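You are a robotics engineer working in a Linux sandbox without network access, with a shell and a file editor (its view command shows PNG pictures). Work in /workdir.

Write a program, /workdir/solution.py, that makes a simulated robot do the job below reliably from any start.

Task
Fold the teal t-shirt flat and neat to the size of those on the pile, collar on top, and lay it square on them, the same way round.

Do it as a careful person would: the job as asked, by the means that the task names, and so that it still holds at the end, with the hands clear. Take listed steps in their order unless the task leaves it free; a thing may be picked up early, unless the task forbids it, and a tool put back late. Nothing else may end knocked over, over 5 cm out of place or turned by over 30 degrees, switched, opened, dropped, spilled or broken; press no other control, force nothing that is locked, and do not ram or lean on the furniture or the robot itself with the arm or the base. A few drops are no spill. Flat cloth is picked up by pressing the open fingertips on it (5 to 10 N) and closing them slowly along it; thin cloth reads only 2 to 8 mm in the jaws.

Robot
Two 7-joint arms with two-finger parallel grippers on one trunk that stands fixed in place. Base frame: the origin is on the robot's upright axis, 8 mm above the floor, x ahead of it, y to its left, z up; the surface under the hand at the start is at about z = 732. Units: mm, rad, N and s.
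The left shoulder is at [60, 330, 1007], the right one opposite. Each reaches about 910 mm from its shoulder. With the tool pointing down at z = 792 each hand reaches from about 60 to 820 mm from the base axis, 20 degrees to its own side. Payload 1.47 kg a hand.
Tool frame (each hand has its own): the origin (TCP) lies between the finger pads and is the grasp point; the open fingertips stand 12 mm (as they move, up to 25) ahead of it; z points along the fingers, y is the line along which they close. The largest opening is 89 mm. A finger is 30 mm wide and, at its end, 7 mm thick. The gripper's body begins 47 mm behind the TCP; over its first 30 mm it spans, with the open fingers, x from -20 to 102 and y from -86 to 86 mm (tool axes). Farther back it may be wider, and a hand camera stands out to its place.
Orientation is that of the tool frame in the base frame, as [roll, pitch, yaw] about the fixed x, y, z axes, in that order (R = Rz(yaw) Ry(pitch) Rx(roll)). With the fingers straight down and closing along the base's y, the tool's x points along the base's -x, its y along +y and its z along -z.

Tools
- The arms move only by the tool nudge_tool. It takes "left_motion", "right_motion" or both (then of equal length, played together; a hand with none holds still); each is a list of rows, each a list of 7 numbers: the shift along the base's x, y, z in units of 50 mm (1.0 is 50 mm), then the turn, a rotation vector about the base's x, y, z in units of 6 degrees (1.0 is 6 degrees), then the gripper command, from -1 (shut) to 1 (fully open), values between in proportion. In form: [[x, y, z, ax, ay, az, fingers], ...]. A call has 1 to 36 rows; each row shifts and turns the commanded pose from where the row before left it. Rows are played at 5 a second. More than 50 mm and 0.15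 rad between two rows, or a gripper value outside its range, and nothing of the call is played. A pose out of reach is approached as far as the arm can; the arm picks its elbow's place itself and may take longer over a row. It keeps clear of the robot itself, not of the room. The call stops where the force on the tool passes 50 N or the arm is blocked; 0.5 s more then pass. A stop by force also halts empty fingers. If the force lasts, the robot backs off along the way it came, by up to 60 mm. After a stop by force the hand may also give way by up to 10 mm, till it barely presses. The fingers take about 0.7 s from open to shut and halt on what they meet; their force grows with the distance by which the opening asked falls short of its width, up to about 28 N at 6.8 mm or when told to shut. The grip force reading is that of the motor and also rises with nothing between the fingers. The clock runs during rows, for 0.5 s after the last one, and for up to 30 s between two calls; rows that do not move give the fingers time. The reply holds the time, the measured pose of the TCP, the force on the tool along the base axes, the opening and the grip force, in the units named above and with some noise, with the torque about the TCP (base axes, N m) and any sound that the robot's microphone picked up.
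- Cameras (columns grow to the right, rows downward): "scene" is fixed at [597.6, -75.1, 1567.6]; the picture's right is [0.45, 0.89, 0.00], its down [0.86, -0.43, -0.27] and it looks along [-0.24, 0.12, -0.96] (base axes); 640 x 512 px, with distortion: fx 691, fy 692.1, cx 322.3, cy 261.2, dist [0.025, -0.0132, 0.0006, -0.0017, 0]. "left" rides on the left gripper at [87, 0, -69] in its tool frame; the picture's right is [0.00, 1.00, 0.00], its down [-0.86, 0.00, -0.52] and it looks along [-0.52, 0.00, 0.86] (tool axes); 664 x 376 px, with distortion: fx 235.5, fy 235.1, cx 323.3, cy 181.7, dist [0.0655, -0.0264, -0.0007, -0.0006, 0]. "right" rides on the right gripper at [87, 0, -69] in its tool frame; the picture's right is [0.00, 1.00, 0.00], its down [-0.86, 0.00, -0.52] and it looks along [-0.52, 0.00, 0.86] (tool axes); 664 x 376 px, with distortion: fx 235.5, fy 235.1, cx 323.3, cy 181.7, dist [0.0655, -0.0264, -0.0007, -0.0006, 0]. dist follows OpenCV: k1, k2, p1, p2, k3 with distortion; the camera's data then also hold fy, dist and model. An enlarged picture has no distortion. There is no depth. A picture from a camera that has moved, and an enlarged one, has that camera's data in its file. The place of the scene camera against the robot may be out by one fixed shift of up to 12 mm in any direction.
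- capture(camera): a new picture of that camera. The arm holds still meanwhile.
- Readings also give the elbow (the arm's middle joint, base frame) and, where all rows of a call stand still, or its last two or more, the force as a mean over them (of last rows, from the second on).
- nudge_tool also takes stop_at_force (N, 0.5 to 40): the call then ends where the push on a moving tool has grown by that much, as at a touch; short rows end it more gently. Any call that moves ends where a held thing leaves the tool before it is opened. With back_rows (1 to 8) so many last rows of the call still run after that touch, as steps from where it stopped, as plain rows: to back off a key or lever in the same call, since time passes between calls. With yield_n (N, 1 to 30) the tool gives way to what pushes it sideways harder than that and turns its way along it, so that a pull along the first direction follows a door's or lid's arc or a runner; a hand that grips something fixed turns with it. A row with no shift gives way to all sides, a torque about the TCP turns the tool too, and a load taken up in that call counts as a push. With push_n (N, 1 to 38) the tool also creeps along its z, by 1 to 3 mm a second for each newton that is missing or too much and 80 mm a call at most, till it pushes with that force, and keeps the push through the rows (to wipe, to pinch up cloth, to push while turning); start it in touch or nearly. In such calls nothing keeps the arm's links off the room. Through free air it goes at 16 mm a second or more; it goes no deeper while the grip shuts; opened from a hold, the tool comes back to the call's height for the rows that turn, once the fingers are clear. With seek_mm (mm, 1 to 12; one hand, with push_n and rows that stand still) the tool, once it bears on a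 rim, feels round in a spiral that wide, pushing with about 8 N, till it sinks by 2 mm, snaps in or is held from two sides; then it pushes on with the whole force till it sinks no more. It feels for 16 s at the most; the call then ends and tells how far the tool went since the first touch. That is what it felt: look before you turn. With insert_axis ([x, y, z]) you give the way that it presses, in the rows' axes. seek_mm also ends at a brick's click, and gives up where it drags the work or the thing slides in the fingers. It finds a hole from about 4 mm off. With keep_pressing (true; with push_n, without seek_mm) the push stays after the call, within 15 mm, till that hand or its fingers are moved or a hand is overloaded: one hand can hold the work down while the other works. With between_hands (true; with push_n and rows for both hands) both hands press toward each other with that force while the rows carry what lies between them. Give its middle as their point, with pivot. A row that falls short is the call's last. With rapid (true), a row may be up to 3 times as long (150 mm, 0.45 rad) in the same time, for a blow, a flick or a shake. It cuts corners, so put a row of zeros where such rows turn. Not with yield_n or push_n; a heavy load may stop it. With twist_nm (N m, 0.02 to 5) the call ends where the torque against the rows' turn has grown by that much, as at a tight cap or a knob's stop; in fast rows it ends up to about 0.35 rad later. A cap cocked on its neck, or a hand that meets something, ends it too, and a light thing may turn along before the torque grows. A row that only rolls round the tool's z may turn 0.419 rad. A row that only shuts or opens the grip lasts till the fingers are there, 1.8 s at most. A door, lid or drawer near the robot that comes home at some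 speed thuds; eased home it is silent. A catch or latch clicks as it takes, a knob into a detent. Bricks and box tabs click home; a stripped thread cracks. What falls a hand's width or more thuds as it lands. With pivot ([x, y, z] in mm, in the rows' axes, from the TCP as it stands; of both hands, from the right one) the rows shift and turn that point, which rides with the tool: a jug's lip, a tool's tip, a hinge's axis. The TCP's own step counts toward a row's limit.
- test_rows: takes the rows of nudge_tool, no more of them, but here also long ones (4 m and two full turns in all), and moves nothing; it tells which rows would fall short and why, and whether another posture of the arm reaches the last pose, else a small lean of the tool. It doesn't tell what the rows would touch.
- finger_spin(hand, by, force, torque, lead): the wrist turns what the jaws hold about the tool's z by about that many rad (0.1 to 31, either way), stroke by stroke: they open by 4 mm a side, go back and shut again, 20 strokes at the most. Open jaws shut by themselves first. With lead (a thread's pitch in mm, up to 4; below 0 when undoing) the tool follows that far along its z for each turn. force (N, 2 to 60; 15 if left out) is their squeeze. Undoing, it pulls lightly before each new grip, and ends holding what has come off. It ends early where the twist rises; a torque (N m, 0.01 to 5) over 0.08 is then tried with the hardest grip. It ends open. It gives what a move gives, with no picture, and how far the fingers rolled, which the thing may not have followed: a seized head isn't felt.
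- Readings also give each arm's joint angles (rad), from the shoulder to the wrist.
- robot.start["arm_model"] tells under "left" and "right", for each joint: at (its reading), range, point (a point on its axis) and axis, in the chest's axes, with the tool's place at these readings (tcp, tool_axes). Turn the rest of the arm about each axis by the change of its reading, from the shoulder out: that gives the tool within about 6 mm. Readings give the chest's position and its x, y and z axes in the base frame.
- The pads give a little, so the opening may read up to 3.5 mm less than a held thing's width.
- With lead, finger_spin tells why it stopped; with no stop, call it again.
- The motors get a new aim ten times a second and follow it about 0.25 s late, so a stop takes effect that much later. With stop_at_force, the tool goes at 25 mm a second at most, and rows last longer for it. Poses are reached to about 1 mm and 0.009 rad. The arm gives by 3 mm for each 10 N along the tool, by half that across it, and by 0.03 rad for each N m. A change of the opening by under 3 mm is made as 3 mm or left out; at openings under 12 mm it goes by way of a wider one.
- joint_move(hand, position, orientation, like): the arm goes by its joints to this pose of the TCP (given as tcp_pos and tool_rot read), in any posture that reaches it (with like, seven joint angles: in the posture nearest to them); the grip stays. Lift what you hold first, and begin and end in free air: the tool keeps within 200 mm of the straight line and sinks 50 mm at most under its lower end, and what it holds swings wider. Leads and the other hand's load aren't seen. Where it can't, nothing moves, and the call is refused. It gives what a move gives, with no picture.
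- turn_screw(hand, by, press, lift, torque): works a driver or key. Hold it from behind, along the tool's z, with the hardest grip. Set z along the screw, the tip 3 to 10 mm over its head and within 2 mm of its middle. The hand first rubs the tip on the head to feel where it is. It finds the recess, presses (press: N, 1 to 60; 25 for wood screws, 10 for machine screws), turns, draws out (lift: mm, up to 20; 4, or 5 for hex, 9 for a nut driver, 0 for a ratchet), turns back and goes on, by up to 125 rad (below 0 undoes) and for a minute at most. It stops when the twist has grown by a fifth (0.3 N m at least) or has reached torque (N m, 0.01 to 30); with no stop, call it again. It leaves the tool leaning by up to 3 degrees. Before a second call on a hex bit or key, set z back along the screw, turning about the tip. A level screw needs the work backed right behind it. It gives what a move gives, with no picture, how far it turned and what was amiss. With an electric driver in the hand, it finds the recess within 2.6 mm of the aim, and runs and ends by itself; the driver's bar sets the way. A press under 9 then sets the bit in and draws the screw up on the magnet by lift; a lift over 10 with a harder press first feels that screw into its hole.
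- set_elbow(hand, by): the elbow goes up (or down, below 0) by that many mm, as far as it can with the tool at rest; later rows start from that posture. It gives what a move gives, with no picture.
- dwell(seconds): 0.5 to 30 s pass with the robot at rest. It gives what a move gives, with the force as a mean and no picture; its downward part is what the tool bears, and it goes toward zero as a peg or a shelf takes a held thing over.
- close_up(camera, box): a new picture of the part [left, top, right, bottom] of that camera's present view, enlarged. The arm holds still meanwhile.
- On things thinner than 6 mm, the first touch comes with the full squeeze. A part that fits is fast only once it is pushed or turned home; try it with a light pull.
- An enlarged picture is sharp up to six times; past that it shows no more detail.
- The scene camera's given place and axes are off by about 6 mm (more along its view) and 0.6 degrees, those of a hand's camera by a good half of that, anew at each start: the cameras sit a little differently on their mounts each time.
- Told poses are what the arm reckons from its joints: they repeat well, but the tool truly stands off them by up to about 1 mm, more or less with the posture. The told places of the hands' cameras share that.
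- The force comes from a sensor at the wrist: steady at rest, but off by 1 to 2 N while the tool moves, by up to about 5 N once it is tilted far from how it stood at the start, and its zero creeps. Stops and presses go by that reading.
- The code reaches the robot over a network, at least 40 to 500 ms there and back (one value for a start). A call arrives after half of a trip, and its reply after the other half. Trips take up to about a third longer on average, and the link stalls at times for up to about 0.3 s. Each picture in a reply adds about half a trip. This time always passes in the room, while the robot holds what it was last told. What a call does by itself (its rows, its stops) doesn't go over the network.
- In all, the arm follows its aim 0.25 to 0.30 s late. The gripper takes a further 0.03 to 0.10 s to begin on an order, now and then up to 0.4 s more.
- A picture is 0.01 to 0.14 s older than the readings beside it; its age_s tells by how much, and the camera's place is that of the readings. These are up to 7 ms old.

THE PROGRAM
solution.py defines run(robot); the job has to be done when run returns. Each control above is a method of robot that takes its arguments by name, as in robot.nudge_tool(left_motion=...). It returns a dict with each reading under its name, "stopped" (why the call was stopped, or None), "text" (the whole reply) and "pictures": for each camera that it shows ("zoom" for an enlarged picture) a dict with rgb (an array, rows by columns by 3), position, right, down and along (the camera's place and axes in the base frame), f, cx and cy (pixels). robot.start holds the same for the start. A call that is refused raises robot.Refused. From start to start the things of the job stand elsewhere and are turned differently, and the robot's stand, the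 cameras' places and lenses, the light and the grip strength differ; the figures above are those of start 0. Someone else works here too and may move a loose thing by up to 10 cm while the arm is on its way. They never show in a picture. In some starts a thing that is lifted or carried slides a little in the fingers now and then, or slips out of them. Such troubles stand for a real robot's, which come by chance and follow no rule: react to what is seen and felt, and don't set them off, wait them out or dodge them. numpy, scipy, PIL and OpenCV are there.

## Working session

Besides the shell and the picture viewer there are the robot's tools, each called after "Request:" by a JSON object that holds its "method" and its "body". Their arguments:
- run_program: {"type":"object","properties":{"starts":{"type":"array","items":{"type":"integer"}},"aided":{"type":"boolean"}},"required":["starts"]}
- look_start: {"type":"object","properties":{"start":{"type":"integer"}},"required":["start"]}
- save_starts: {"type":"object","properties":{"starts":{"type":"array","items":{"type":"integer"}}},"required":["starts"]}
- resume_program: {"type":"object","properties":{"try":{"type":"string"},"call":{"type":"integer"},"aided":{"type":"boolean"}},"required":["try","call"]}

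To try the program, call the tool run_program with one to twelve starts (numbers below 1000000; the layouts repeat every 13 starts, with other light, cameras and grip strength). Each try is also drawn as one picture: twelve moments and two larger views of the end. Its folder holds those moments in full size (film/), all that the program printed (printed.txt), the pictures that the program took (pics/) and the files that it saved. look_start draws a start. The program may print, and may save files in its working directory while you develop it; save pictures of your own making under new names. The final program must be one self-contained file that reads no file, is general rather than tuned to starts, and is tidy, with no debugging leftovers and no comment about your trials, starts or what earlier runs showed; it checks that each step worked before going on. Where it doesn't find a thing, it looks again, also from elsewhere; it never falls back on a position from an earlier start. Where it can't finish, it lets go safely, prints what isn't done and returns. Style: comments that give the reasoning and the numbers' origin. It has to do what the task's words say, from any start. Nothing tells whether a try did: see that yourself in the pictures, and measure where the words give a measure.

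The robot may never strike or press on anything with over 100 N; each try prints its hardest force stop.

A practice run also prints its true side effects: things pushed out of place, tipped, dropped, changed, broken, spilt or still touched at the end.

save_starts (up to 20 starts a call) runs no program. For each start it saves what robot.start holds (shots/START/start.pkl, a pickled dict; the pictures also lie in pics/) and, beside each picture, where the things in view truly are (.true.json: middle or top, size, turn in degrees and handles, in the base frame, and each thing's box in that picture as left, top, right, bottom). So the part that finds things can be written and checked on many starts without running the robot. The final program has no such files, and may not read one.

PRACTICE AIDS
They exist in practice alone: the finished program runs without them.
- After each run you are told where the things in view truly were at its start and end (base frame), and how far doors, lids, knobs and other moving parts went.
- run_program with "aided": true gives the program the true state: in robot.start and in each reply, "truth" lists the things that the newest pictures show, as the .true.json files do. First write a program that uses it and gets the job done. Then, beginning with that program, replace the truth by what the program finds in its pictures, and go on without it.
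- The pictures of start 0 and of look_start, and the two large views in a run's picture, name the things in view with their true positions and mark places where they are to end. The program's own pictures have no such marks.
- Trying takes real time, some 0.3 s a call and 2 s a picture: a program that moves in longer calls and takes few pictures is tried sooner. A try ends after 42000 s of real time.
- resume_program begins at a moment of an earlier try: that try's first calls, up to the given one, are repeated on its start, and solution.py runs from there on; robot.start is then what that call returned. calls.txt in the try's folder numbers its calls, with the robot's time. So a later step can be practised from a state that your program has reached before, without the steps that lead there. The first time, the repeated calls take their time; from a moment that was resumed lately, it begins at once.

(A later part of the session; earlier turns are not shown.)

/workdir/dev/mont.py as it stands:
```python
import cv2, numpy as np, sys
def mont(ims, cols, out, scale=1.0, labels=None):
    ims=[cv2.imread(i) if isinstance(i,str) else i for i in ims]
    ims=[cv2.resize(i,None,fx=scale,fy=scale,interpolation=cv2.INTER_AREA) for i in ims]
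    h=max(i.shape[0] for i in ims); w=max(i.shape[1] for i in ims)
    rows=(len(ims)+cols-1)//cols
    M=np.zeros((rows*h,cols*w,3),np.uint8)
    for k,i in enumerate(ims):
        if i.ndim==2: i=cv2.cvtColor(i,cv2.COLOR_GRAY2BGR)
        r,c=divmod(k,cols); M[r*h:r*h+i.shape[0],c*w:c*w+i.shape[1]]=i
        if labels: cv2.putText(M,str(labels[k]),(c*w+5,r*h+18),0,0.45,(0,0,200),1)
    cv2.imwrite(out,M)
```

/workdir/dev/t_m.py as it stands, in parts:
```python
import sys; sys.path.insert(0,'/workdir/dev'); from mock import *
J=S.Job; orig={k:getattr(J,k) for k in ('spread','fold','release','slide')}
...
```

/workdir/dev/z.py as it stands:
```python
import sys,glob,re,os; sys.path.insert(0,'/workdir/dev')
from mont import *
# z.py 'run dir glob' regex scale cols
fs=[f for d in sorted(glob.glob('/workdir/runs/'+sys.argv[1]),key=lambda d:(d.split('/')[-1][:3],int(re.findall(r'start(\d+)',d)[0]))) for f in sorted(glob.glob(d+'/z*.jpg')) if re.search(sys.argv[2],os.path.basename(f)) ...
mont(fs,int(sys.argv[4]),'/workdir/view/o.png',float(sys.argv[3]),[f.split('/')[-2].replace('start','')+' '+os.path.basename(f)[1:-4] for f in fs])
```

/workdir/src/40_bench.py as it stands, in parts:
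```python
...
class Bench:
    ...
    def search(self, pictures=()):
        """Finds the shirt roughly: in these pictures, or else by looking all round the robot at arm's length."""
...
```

View /workdir/runs/041_start140/film.png

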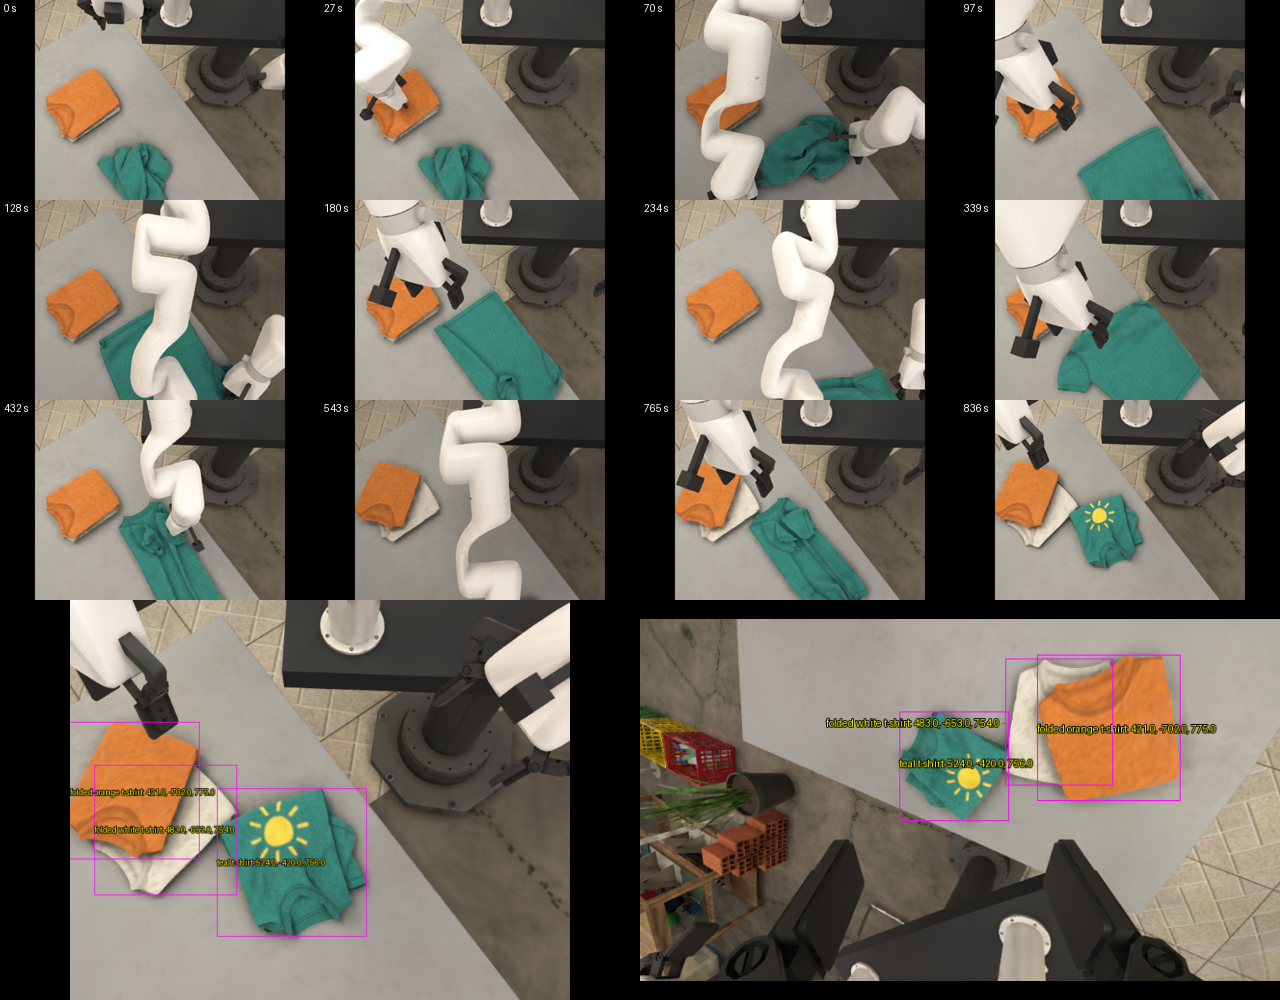

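```bash
cd /workdir && awk '$3+0>425 && $3+0<548' runs/041_start140/log.txt | cut -c1-210 | head -90; python3 dev/z.py '041_start140' 'z(1[7-9]|2[0-6])' 0.5 5
```

```text
[ 3198 425.1 c175]   l 15 [565, -122, 1140] w 88.3 F [ 0.1 -0.5  0.4] q [ 0.1  0.2  0.6  1.6  0.2  0.6 -0. ]
[ 3198 425.1 c175]   r 15 [558, -448, 1151] w 88.8 F [-0.2 -0.3 -0.1] q [-0.8 -0.2  0.3  1.8  0.5  1.2 -0.2]
[ 3200 425.1 c177] look side1 77488.0 0.0 True
[ 3201 425.1 c178] pile moved? 0.0 0.0
[ 3201 425.1 c178] widths 2.77 432.76 [[93, 93, 91, 119, 87], [97, 93, 89, 89, 91]]
[ 3201 425.1 c178] setback a side is not folded as it should be
[ 3201 425.1 c178] widths 1.79 434.22 [[97, 96, 93, 119, 87], [94, 89, 87, 87, 91]]
[ 3201 425.1 c178] side [120, 310]
[ 3201 425.1 c178] side [97, 53]
[ 3201 425.1 c178] side [120, 310]
[ 3201 425.1 c179] grips 0.2 [('right', 31, 0, 28)]
[ 3229 431.8 c180]   r 17 [511, -304, 746] w 3.6 F [-1.8  2.  11.1] q [-0.5  0.4  0.6  2.3 -0.4  0.6 -0.2]
[ 3229 431.8 c180]   l 17 [419, 330, 1144] w 88.3 F [ 0.1 -0.2  0.4] q [-0.3 -0.6  0.2  2.1  0.1  1.4 -0.1]
[ 3258 434.5 c181]   r 9 [523, -328, 768] w 3.2 F [ 0.4 -0.8  0.8] q [-0.8  0.6  0.7  1.9 -0.   1.1 -0.7]
[ 3295 440.1 c183]   r 17 [575, -476, 1152] w 88.8 F [-0.1 -0.2 -0.3] q [-0.9 -0.1  0.4  1.7  0.5  1.2 -0.1]
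[ 3295 440.1 c183]   l 17 [583, -150, 1140] w 88.3 F [ 0.  -0.4  0.6] q [0.2 0.3 0.6 1.5 0.  0.7 0. ]
[ 3297 440.1 c185] look side1 75188.0 0.0 True
[ 3297 440.1 c186] pile moved? 0.0 0.0
[ 3298 440.1 c186] widths 2.27 430.22 [[92, 92, 91, 83, 88], [99, 93, 89, 87, 88]]
[ 3298 440.1 c186] half 190.53 160 [array([ 68., 420.]), array([-71., 411.])]
[ 3298 440.1 c187] grips 2.3 [('left', -57, 35, 38), ('right', -101, 0, 0)]
[ 3326 447.0 c188]   l 17 [458, -388, 756] w 3.2 F [ 0.3 -2.7  4.1] q [ 0.9  1.1  0.2  1.1 -0.5  0.3  0.4]
[ 3326 447.0 c188]   r 17 [536, -490, 748] w 3.6 F [-4.   2.  14.6] q [-0.9  0.5  0.6  2.1 -0.4  0.7  1.8]
[ 3424 453.6 c189]   l 24 [667, -255, 769] w 2.0 F [ 0.5 -0.7  1.7] q [ 0.5  1.3  0.5  1.  -0.4  0.3 -0.2]
[ 3424 453.6 c189]   r 24 [728, -368, 759] w 3.6 F [-0.1  0.   2.2] q [-0.4  1.   0.6  1.2 -0.5  1.1  2. ]
[ 3470 459.1 c191]   l 16 [560, -169, 1138] w 88.8 F [-0.1 -0.5  0.9] q [ 0.1  0.3  0.8  1.5 -0.1  0.7  0.1]
[ 3470 459.1 c191]   r 16 [550, -494, 1153] w 88.8 F [ 0.2 -0.2 -0.2] q [-1.5 -0.2  0.8  1.7  0.6  1.3 -0.2]
[ 3472 461.8 c192]   jm right [-0.1 -0.2 -0.3  1.8  0.3  1.2 -0. ]
[ 3473 461.8 c194] look half 37784.0 3448.0 True
[ 3474 461.8 c195] pile moved? 4288.0 5280.0
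[ 3477 466.8 c196]   l 7 [420, 330, 1143] w 88.8 F [ 0.  -0.1  0.3] q [-0.4 -0.6  0.3  2.1  0.2  1.4 -0.2]
[ 3477 466.8 c196]   r 7 [416, -620, 1002] w 88.8 F [ 0.3  0.3 -0.6] q [-0.4 -0.4 -0.3  2.4 -0.2  0.7  0.1]
[ 3478 466.8 c197] pile [421, -695] -14.4 2.19 [182, 222] None
[ 3484 470.5 c199]   r 9 [640, -347, 760] w 88.8 F [0.2 0.  0.4] q [-0.   0.6 -0.   1.8  0.   0.8 -0.3]
[ 3484 470.5 c199]   l 9 [420, 330, 1144] w 88.8 F [-0.3  0.   0.8] q [-0.4 -0.6  0.3  2.1  0.2  1.4 -0.2]
[ 3512 472.9 c200]   r 8 [640, -347, 743] w 88.8 F [-0.4 -0.2  2.8] q [-0.   0.6 -0.   1.8  0.   0.7 -0.3] SHORT [ 0.73  0.78 11.44] 0.0
[ 3512 472.9 c200]    ! stopped in row 8 (right hand): the force on the tool changed by as much as was asked; the commanded pose now lies on the row's line, as far along as the tool got
[ 3512 472.9 c200] spin right [640, -348] [510, -420] 12.33
[ 3587 479.9 c201]   r 26 [444, -553, 1155] w 88.8 F [-0.2  0.2 -0.3] q [-0.1 -0.4 -0.5  1.9  0.1  1.3  0.1]
[ 3587 479.9 c201]   l 26 [453, -232, 1138] w 88.8 F [ 0.3 -0.7  0.6] q [ 0.   0.2  1.   1.7 -0.1  0.6  0.1]
[ 3589 483.1 c202]   l 7 [419, 330, 1143] w 88.8 F [-0.2  0.1  0.5] q [-0.4 -0.7  0.3  2.1  0.2  1.4 -0.2]
[ 3589 483.1 c202]   r 7 [391, -667, 1001] w 88.8 F [ 0.1  0.6 -0.5] q [-0.3 -0.4 -0.5  2.4 -0.3  0.7  0.2]
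[ 3590 483.1 c203] pile [421, -694] -14.71 2.24 [184, 222] None
[ 3592 486.8 c204]   l 7 [454, -232, 1137] w 88.8 F [ 0.2 -0.5  0.5] q [ 0.   0.2  1.   1.7 -0.1  0.6  0.1]
[ 3592 486.8 c204]   r 7 [444, -554, 1155] w 88.8 F [-0.2  0.  -0.4] q [-0.1 -0.4 -0.5  1.9  0.1  1.3  0.1]
[ 3595 486.8 c206] look spun 37992.0 3152.0 True
[ 3596 486.8 c207] pile moved? 0.0 0.0
[ 3596 486.8 c207] size [207, 212] 5.48 3152.0 2244.0
[ 3596 486.8 c207] restart the folded shirt is not as neat as the others
[ 3597 490.2 c208]   l 2 [454, -233, 1140] w 88.8 F [ 0.2 -0.7  0.4] q [ 0.   0.2  1.   1.7 -0.1  0.6  0.1]
[ 3597 490.2 c208]   r 2 [444, -555, 1157] w 88.8 F [-0.2  0.3 -0.3] q [-0.1 -0.4 -0.5  1.9  0.1  1.3  0.1]
[ 3598 491.4 c209]   l 1 [458, -235, 1137] w 88.8 F [-0.1 -0.8  0.6] q [ 0.1  0.3  1.   1.6 -0.2  0.6  0.1]
[ 3598 491.4 c209]   r 1 [448, -556, 1154] w 88.8 F [-0.2  0.1 -0.4] q [-0.1 -0.4 -0.5  1.9  0.1  1.3  0.1]
[ 3599 493.8 c210]   jm left [ 1.   0.2 -0.1  1.6  0.3  0.6 -0.1]
[ 3601 495.4 c211]   jm right [-0.5 -0.3 -0.2  1.9  0.3  1.3 -0. ]
[ 3603 495.4 c213] look restart 38204.0 3248.0 True
[ 3604 495.4 c214] pile moved? 0.0 0.0
[ 3604 495.4 c214] by corners
[ 3604 495.4 c214] lays [(83, 119, -1), (92, 110, -1), (117, 130, 1), (122, 140, 1), (138, 119, 1)]
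[ 3605 495.4 c215] grips 2.05 [('left', -40, 24, 58), ('right', -49, 0, 30)]
[ 3605 495.4 c215] lay [815, -290] 120.0 [-0.87 -0.5 ] 229.94
[ 3618 501.2 c216]   l 7 [436, -354, 772] w 49.6 F [ 0.2 -0.4  0.5] q [ 1.2  1.  -0.2  1.1  0.   0.6  0.4]
[ 3618 501.2 c216]   r 7 [597, -503, 765] w 49.6 F [0.1 0.1 0.1] q [-0.4  0.5  0.1  1.8 -0.   0.8  0.6]
[ 3641 503.6 c217]   l 6 [435, -355, 752] w 49.6 F [-0.2 -0.6  0.9] q [ 1.2  1.1 -0.2  1.1  0.   0.6  0.4]
[ 3641 503.6 c217]   r 6 [598, -503, 746] w 50.0 F [ 0.4 -0.1  1.9] q [-0.4  0.6  0.   1.8 -0.   0.7  0.6]
[ 3641 503.6 c217]    ! stopped in row 6 (right hand): the force on the tool changed by as much as was asked; the commanded pose now lies on the row's line, as far along as the tool got
[ 3660 504.9 c218]   l 2 [437, -354, 747] w 50.0 F [-0.5 -0.3  2.5] q [ 1.2  1.1 -0.2  1.1  0.   0.6  0.4]
[ 3839 513.0 c219]   l 6 [437, -353, 749] w 8.0 F [-0.5 -0.4  4.3] q [ 1.2  1.1 -0.2  1.1  0.   0.6  0.4]
[ 3839 513.0 c219]   r 6 [598, -503, 748] w 8.8 F [-0.9  0.5  5.8] q [-0.4  0.6  0.   1.8 -0.   0.7  0.6]
[ 3908 516.7 c220]   l 9 [460, -375, 1151] w 8.0 F [ 0.6 -0.9  0.2] q [ 1.1  0.6 -0.1  1.   0.   0.7  0. ]
[ 3908 516.7 c220]   r 9 [566, -562, 1142] w 8.4 F [-0.1  0.2 -0.1] q [-0.4  0.3 -0.1  1.   0.   1.7  0.7]
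[ 3945 518.9 c221]   l 36 [453, -363, 1150] w 8.0 F [ 0.8 -2.1  0. ] q [ 1.1  0.6 -0.1  1.   0.   0.7  0. ] SHORT [59, -100, 1] 0.37
[ 3945 518.9 c221]   r 36 [573, -574, 1142] w 8.4 F [-1.1  1.5  0. ] q [-0.4  0.3 -0.1  1.1  0.   1.7  0.7] SHORT [-60, 104, 0] 0.28
[ 3945 518.9 c221]    ! stopped in row 6 (right hand): the force on the tool changed by as much as was asked; the commanded pose now lies on the row's line, as far along as the tool got
[ 3945 518.9 c221] span 240.46
[ 4044 525.4 c222]   l 33 [805, -161, 772] w 60.1 F [ 0.4 -0.8  0.5] q [ 0.4  1.6  0.6  0.5  0.1  0.3 -0.9] SHORT [212, 39, -366] 0.41
[ 4044 525.4 c222]   r 33 [929, -367, 793] w 59.6 F [ 0.   0.5 -1.8] q [ 0.3  1.3 -0.5  1.   0.   0.1  1.5] SHORT [344, 156, -360] 0.83
[ 4044 525.4 c222]    ! left hand out of reach, approached as far as the arm can: row 24 (row 24: the arm is stretched; short by 8.0 mm and 0.07 rad)
[ 4065 529.5 c223]   r 11 [586, -522, 1151] w 88.8 F [-0.2  0.1 -0.3] q [-0.7  0.   0.2  1.6  0.4  1.2 -0.1]
[ 4065 529.5 c223]   l 11 [593, -200, 1138] w 88.8 F [ 0.  -0.7  0.6] q [ 0.6  0.4  0.2  1.3  0.2  0.7 -0.1]
[ 4068 529.5 c225] look corners 27136.0 5048.0 True
[ 4069 529.5 c226] pile moved? 0.0 0.0
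[ 4069 529.5 c226] by corners
[ 4069 529.5 c226] lays [(151, 119, -1), (157, 130, -1), (188, 140, -1), (188, 119, 1), (196, 130, 1)]
[ 4069 529.5 c226] by bring
[ 4069 529.5 c226] bring left [945, -373] [640, -170]
[ 4069 529.5 c226] by corners
[ 4069 529.5 c226] lays [(151, 119, -1), (157, 130, -1), (188, 140, -1), (188, 119, 1), (196, 130, 1)]
[ 4069 529.5 c226] by corners
[ 4069 529.5 c226] lays [(151, 119, -1), (157, 130, -1), (188, 140, -1), (188, 119, 1), (196, 130, 1)]
```

View /workdir/view/o.png

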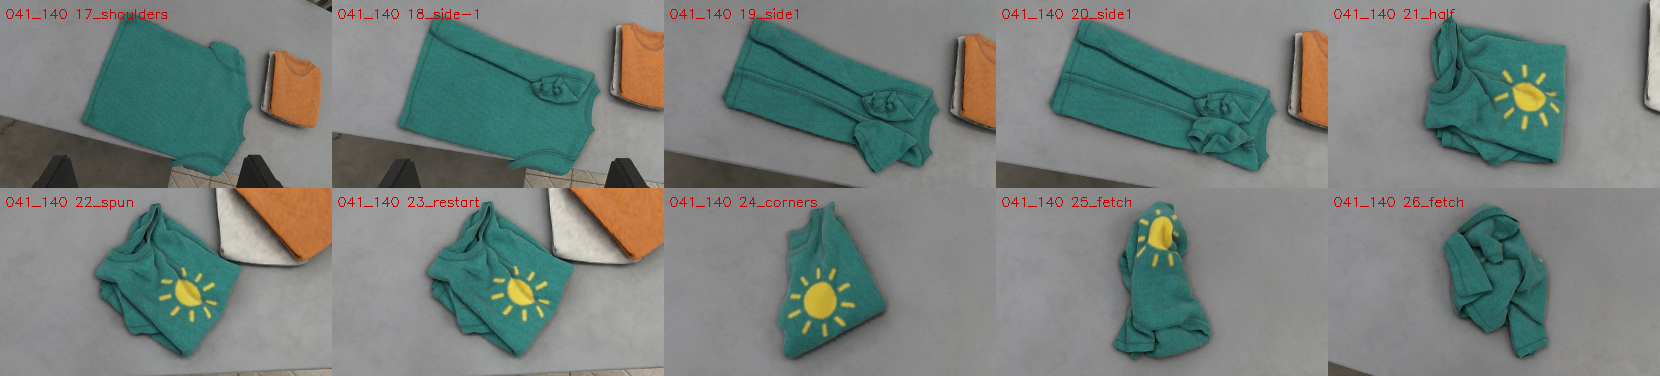

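```bash
cd /workdir && python3 - <<'P'
import sys,glob,re,os; sys.path.insert(0,'/workdir/dev')
from mont import *
fs=[]
for s in (23,127,166,192):
    fs+=[f for f in sorted(glob.glob(f'runs/041_start{s}/z*.jpg')) if re.search('shoulders|side|again',f)]
print(len(fs))
mont(fs[:48],6,'view/o.png',0.5,[f.split('/')[-2].replace('041_start','')+' '+os.path.basename(f)[1:-4] for f in fs[:48]])
P
```

```text
43
```

View /workdir/view/o.png

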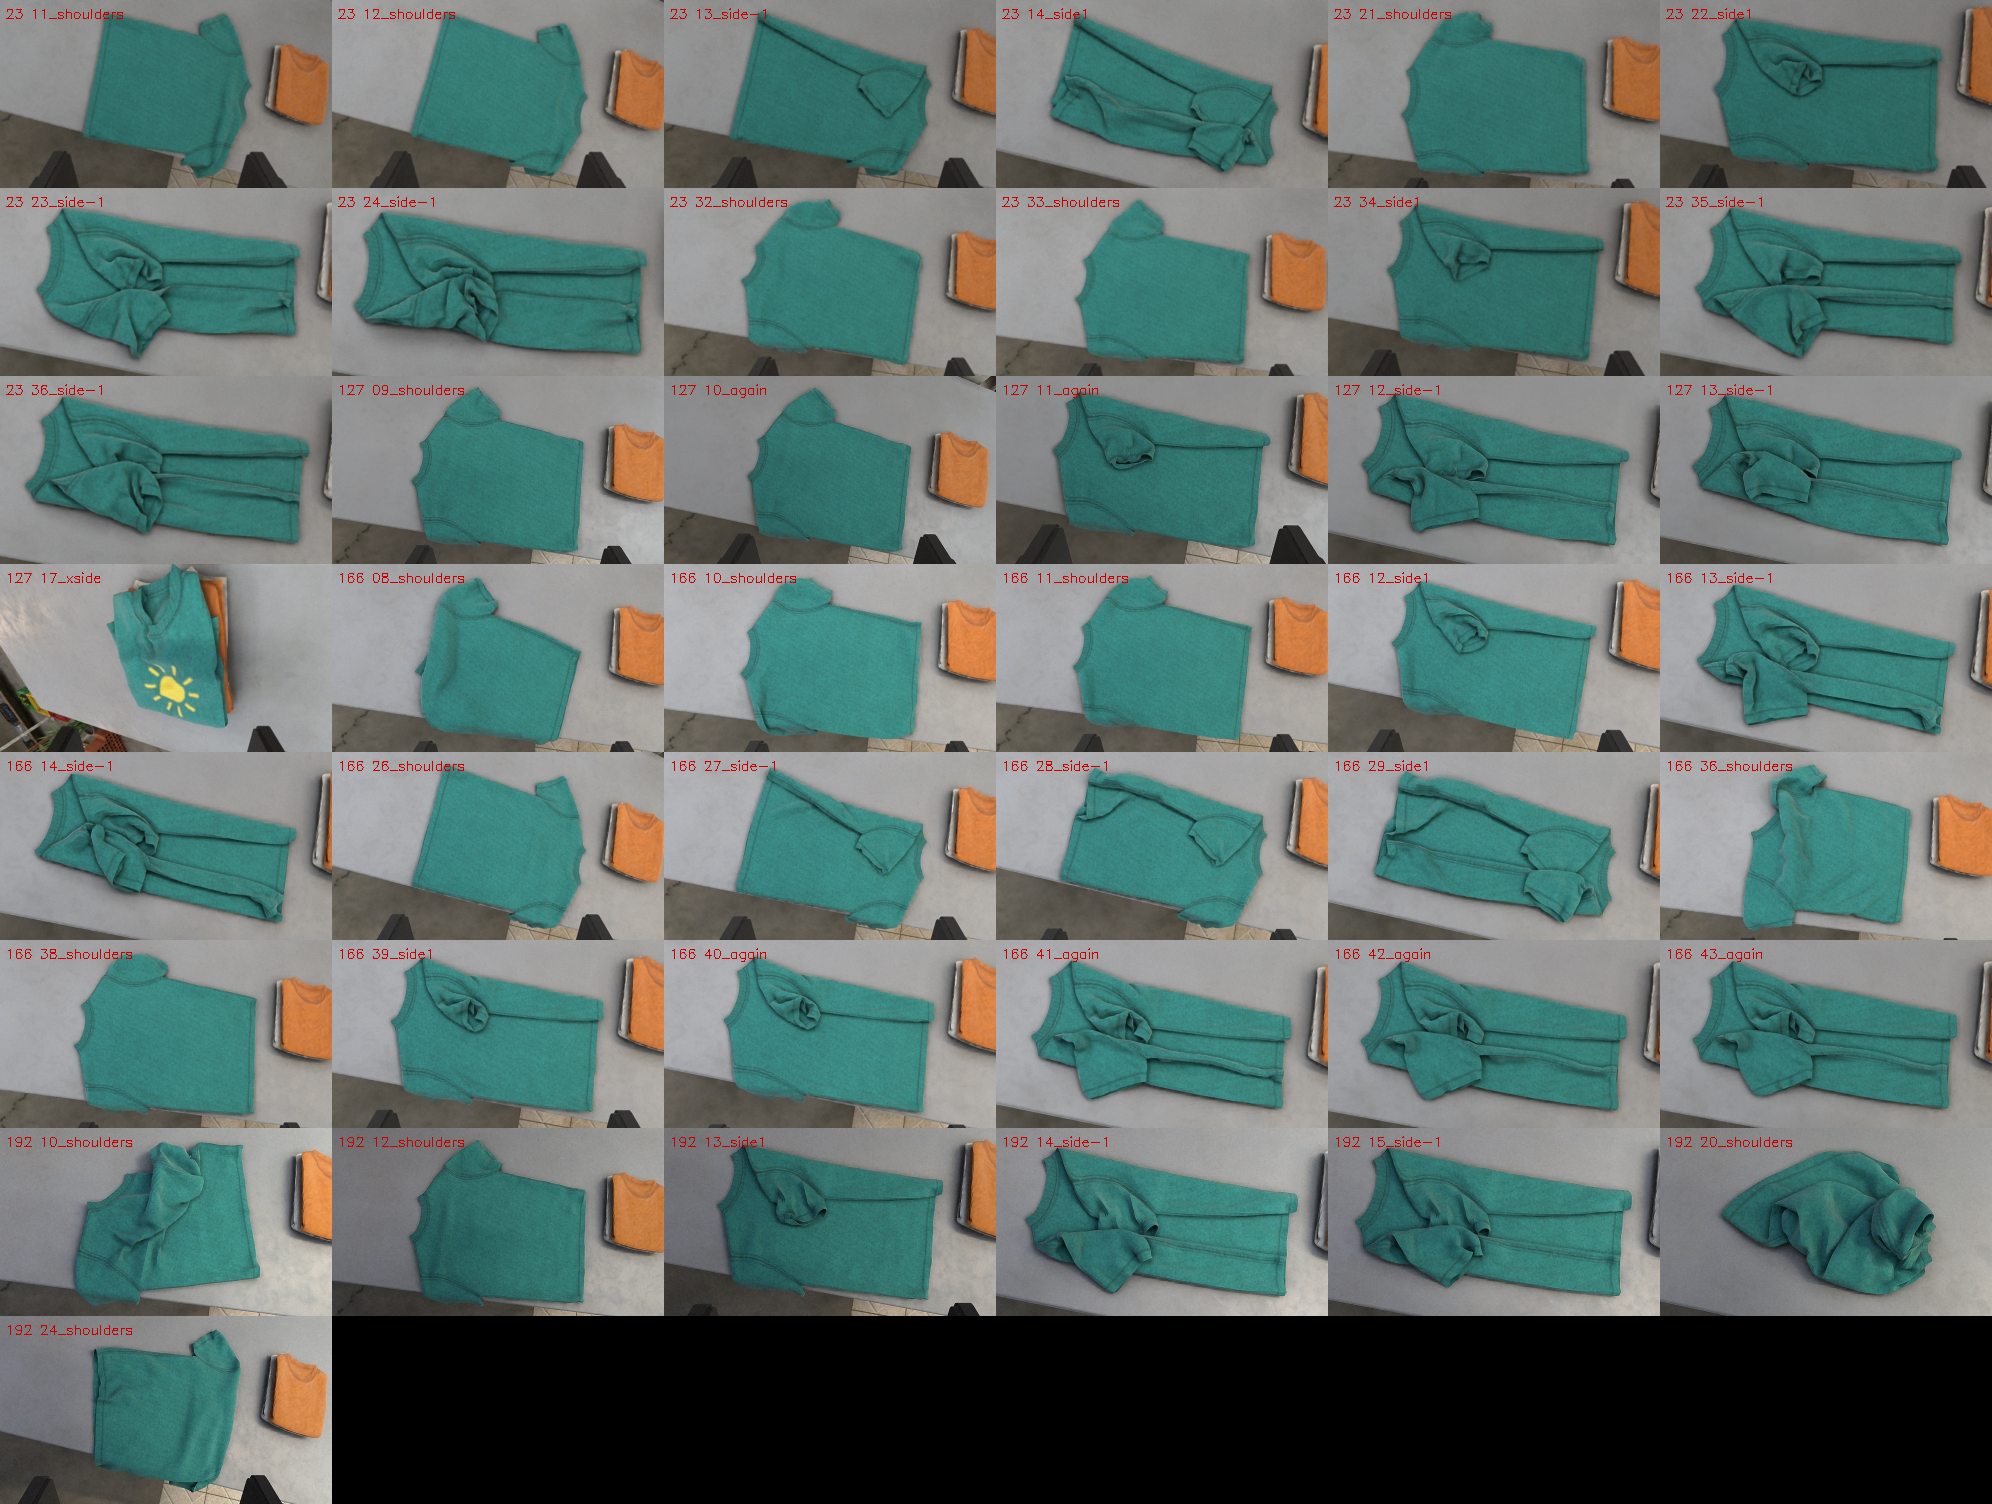

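```bash
cd /workdir && python3 - <<'P'
import sys,glob,re,os; sys.path.insert(0,'/workdir/dev')
from mont import *
fs=[]
for s in (36,153,127):
    fs+=[f for f in sorted(glob.glob(f'runs/041_start{s}/z*.jpg')) if re.search('half|spun|placed|patted|xside' if s==127 else 'shoulders|side|again|half|spun|placed|patted',f)]
print(len(fs))
mont(fs[:54],6,'view/o.png',0.5,[f.split('/')[-2].replace('041_start','')+' '+os.path.basename(f)[1:-4] for f in fs[:54]])
P
```

```text
38
```

View /workdir/view/o.png

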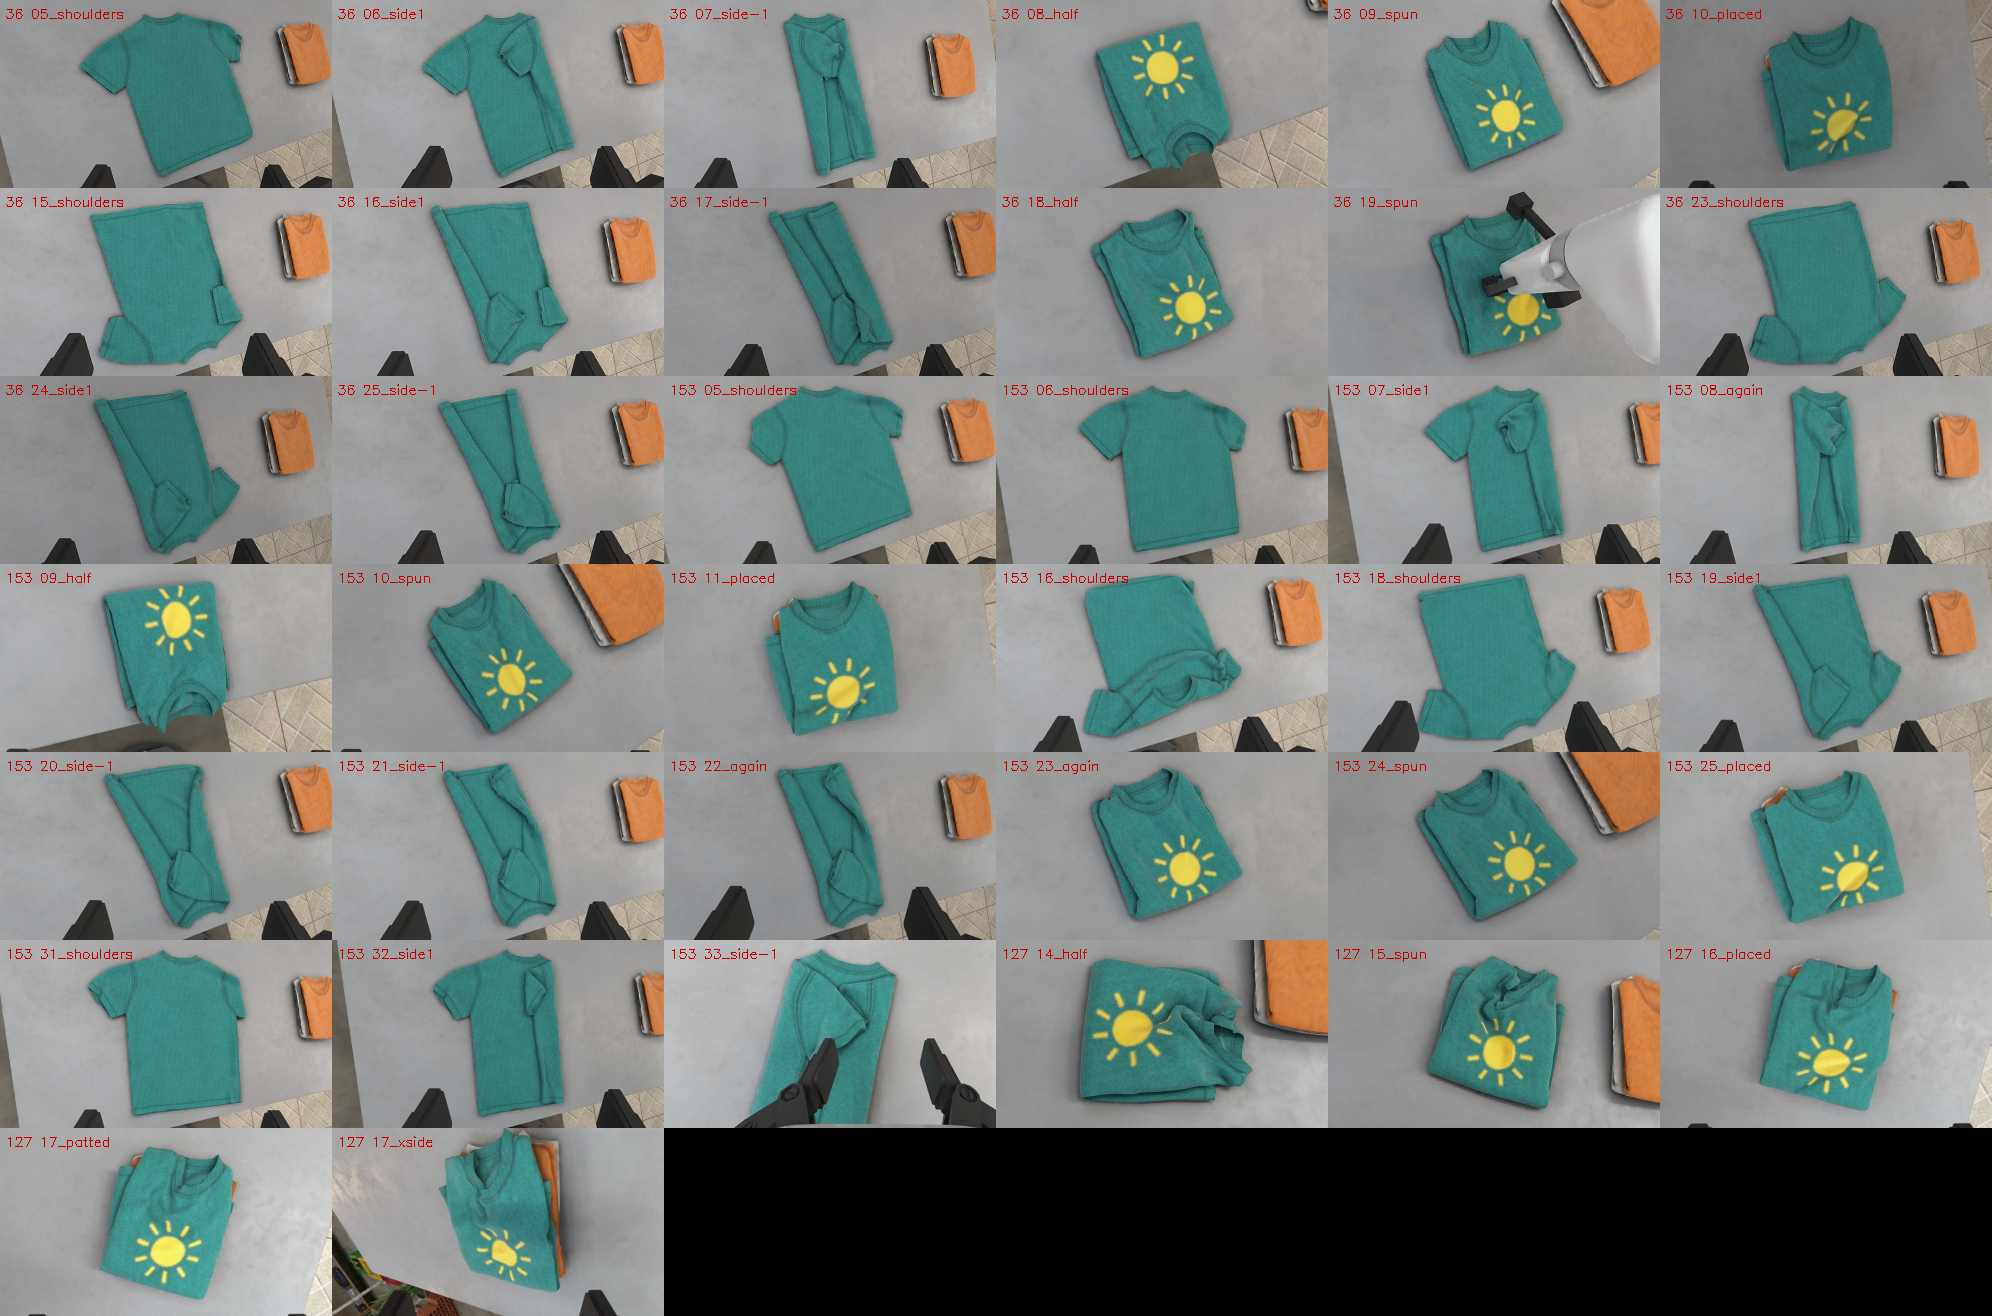

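```bash
cd /workdir && for s in 36 153 127; do echo == $s; grep -n -A22 -m1 'packet' runs/041_start$s/log.txt | cut -c1-200; done
```

```text
== 36
145:[ 1451 191.7 c86] packet 237.61 199.0 7.5
146-[ 1451 191.7 c86] no way [24, 48] 0 0
147-[ 1452 191.7 c86] no way [24, 48] 0 0
148-[ 1452 191.7 c86] no way [24, 48] 0 0
149-[ 1453 191.7 c87] grips 0.31 [('right', -13, 0, 14)]
150-[ 1482 197.6 c88]   r 15 [637, -297, 738] w 7.2 F [-0.7 -1.4  4.5] q [ 0.1  0.6 -0.1  1.8  0.5  0.7 -0.2]
151-[ 1482 197.6 c88]   l 15 [420, 331, 1132] w 88.8 F [-0.2  0.   0. ] q [ 0.  -0.6 -0.   2.2 -0.   1.3  0. ]
152-[ 1575 202.2 c89]   r 19 [614, -592, 783] w 7.2 F [-0.3  0.1  3.8] q [-0.3  0.8 -0.2  1.4  0.4  1.1 -0.7]
153-[ 1634 207.4 c90]   r 18 [565, -657, 1146] w 88.8 F [-0.1 -0.3 -0.4] q [-0.4  0.3 -0.5  1.3  0.5  1.4 -0.1]
154-[ 1634 207.4 c90]   l 18 [560, -319, 1120] w 88.8 F [0.1 0.1 0. ] q [ 0.6  0.7  0.5  1.  -0.2  0.7  0.1]
155-[ 1636 209.8 c91]   l 8 [420, 330, 1131] w 88.8 F [-0.2  0.1 -0.5] q [ 0.  -0.6 -0.   2.2  0.   1.3 -0. ]
156-[ 1636 209.8 c91]   r 8 [590, -512, 1131] w 88.8 F [-0.1 -0.1 -0.9] q [-0.1 -0.1 -0.3  1.7 -0.   1.   0. ]
157-[ 1637 209.8 c92] look placed 44572.0 2088.0 True
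158-[ 1638 209.8 c93] placed [-102, -112] [113, 119] 0.9
159-[ 1638 209.8 c93] size [215, 240] 5.31 2088.0 104.0
160-[ 1638 209.8 c93] setback the folded shirt is not as neat as the others
161-[ 1639 209.8 c93] size [215, 240] 5.31 2088.0 104.0
162-[ 1639 209.8 c93] restart the folded shirt is not as neat as the others
163-[ 1640 212.7 c94]   l 2 [420, 331, 1135] w 88.8 F [-0.1 -0.1 -0.2] q [-0.  -0.6 -0.   2.1  0.   1.3 -0. ]
164-[ 1640 212.7 c94]   r 2 [590, -511, 1134] w 88.8 F [ 0.2  0.1 -0.2] q [-0.1 -0.1 -0.3  1.7 -0.   1.1  0. ]
165-[ 1642 215.1 c95]   l 8 [556, -324, 1123] w 88.8 F [0.2 0.6 1.5] q [ 0.6  0.7  0.5  0.9 -0.3  0.7  0.1]
166-[ 1642 215.1 c95]   r 8 [562, -662, 1147] w 88.8 F [ 0.1  0.3 -0.5] q [-0.4  0.3 -0.5  1.3  0.5  1.4 -0.1]
167-[ 1643 216.6 c96]   jm left [ 0.8  0.7  0.1  1.   0.2  0.7 -0.1]
== 153
187:[ 1742 213.2 c100] packet 226.34 185.0 -6.03
188-[ 1742 213.2 c100] no way [24, 48] 0 0
189-[ 1743 213.2 c100] no way [24, 48] 0 0
190-[ 1743 213.2 c100] no way [24, 48] 0 0
191-[ 1744 213.2 c101] grips 0.31 [('right', 0, 0, 14)]
192-[ 1797 218.9 c102]   r 15 [638, -291, 742] w 8.3 F [ 0.3 -3.   9.7] q [ 0.4  0.7 -0.5  1.7  0.8  0.9 -0.5]
193-[ 1797 218.9 c102]   l 15 [419, 330, 1135] w 88.9 F [ 0.2  0.5 -1. ] q [ 0.  -0.6 -0.   2.1 -0.   1.3  0. ]
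194-[ 1797 218.9 c102]    ! stops so far: 1
195-[ 1900 223.4 c103]   r 19 [609, -578, 788] w 8.1 F [-0.2  0.1  3.8] q [-0.   0.8 -0.7  1.5  0.8  1.2 -0.8]
196-[ 1900 223.4 c103]    ! stops so far: 1
197-[ 1950 228.7 c104]   r 18 [557, -652, 1146] w 88.4 F [-0.1  0.4 -0.3] q [ 0.   0.3 -1.   1.3  0.7  1.5 -0.2]
198-[ 1950 228.7 c104]   l 18 [553, -315, 1122] w 88.9 F [ 1.   0.5 -1.2] q [ 0.6  0.7  0.5  1.  -0.2  0.7  0.1]
199-[ 1950 228.7 c104]    ! stops so far: 1
200-[ 1953 231.8 c105]   l 8 [419, 331, 1134] w 88.9 F [ 0.6  0.4 -0.9] q [-0.  -0.6  0.   2.1  0.   1.3  0. ]
201-[ 1953 231.8 c105]   r 8 [583, -505, 1131] w 88.4 F [ 0.2  0.7 -0.1] q [ 0.6 -0.2 -0.8  1.8 -0.1  1.1  0.1]
202-[ 1953 231.8 c105]    ! stops so far: 1
203-[ 1954 231.8 c106] look placed 40636.0 2312.0 True
204-[ 1954 231.8 c107] placed [-110, -117] [95, 111] 0.87
205-[ 1954 231.8 c107] size [205, 227] 5.61 2312.0 756.0
206-[ 1954 231.8 c107] setback the folded shirt is not as neat as the others
207-[ 1954 231.8 c107] size [205, 227] 5.61 2312.0 756.0
208-[ 1954 231.8 c107] restart the folded shirt is not as neat as the others
209-[ 1956 234.4 c108]   l 2 [419, 330, 1137] w 88.9 F [ 0.4  0.5 -0.9] q [-0.  -0.6  0.   2.1  0.   1.3  0. ]
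== 127
282:[ 2485 283.8 c141] packet 226.01 191.0 9.27
283-[ 2485 283.8 c141] no way [24, 24] 0 0
284-[ 2485 283.8 c141] no way [24, 24] 0 0
285-[ 2485 283.8 c141] no way [24, 24] 0 0
286-[ 2485 283.8 c142] grips 0.3 [('right', -60, 0, 14)]
287-[ 2546 289.7 c143]   r 18 [617, -493, 741] w 8.0 F [-2.6 -0.6 12.1] q [-0.4  0.6  0.   2.   0.4  0.5  0.4]
288-[ 2546 289.7 c143]   l 18 [419, 330, 1130] w 88.8 F [-0.5  0.3  0.5] q [ 0.5 -0.7 -0.3  2.2 -0.3  1.4  0.2]
289-[ 2634 294.1 c144]   r 19 [395, -680, 785] w 7.6 F [-0.4  0.   7.7] q [-0.8  0.3 -0.1  2.2  0.5  0.7 -0.4]
290-[ 2674 298.9 c145]   r 19 [393, -769, 1147] w 88.4 F [-0.1  0.1  0.1] q [-0.7  0.2 -0.4  1.3  0.3  1.5 -0.1]
291-[ 2674 298.9 c145]   l 19 [390, -431, 1117] w 88.8 F [-0.5  0.1  1.1] q [ 1.   0.7  0.2  1.  -0.1  0.6  0. ]
292-[ 2676 301.3 c146]   l 9 [419, 329, 1130] w 88.8 F [-0.3 -0.2  0.6] q [ 0.5 -0.7 -0.3  2.2 -0.3  1.4  0.2]
293-[ 2676 301.3 c146]   r 9 [415, -619, 1128] w 88.4 F [-0.2 -0.4  0.1] q [-0.6 -0.4 -0.1  2.1 -0.   1.1  0. ]
294-[ 2677 301.3 c147] look placed 40920.0 2116.0 True
295-[ 2677 301.3 c148] placed [-106, -117] [96, 116] 0.87
296-[ 2677 301.3 c148] size [202, 233] 4.1 2116.0 308.0
297-[ 2856 320.2 c151]   r 83 [345, -617, 822] w 19.6 F [0.  0.  0.4] q [-0.6 -0.  -0.2  2.5  0.   0.7 -0.1]
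298-[ 2857 321.6 c152]   l 4 [420, 330, 1130] w 88.8 F [-0.3  0.1  0.5] q [ 0.5 -0.7 -0.3  2.2 -0.3  1.4  0.2]
299-[ 2857 321.6 c152]   r 4 [415, -611, 1129] w 88.8 F [ 0.4 -0.2  0. ] q [-0.6 -0.4 -0.1  2.1 -0.   1.1  0. ]
300-[ 2858 321.6 c153] look patted 41376.0 2244.0 True
301-[ 2858 321.6 c154] placed [-107, -121] [91, 117] 0.88
302-[ 2859 323.3 c155]   r 4 [370, -751, 949] w 88.8 F [-0.2 -0.8 -0.3] q [-0.8  0.3 -0.5  1.8  0.7  1.3 -0.3]
303-[ 2863 325.7 c158]   l 4 [419, 330, 1130] w 88.8 F [-0.6  0.3  0.3] q [ 0.5 -0.7 -0.3  2.2 -0.3  1.4  0.2]
304-[ 2863 325.7 c158]   r 4 [415, -620, 1128] w 88.8 F [0.1 0.1 0.2] q [-0.6 -0.4 -0.1  2.1 -0.   1.1  0. ]
```

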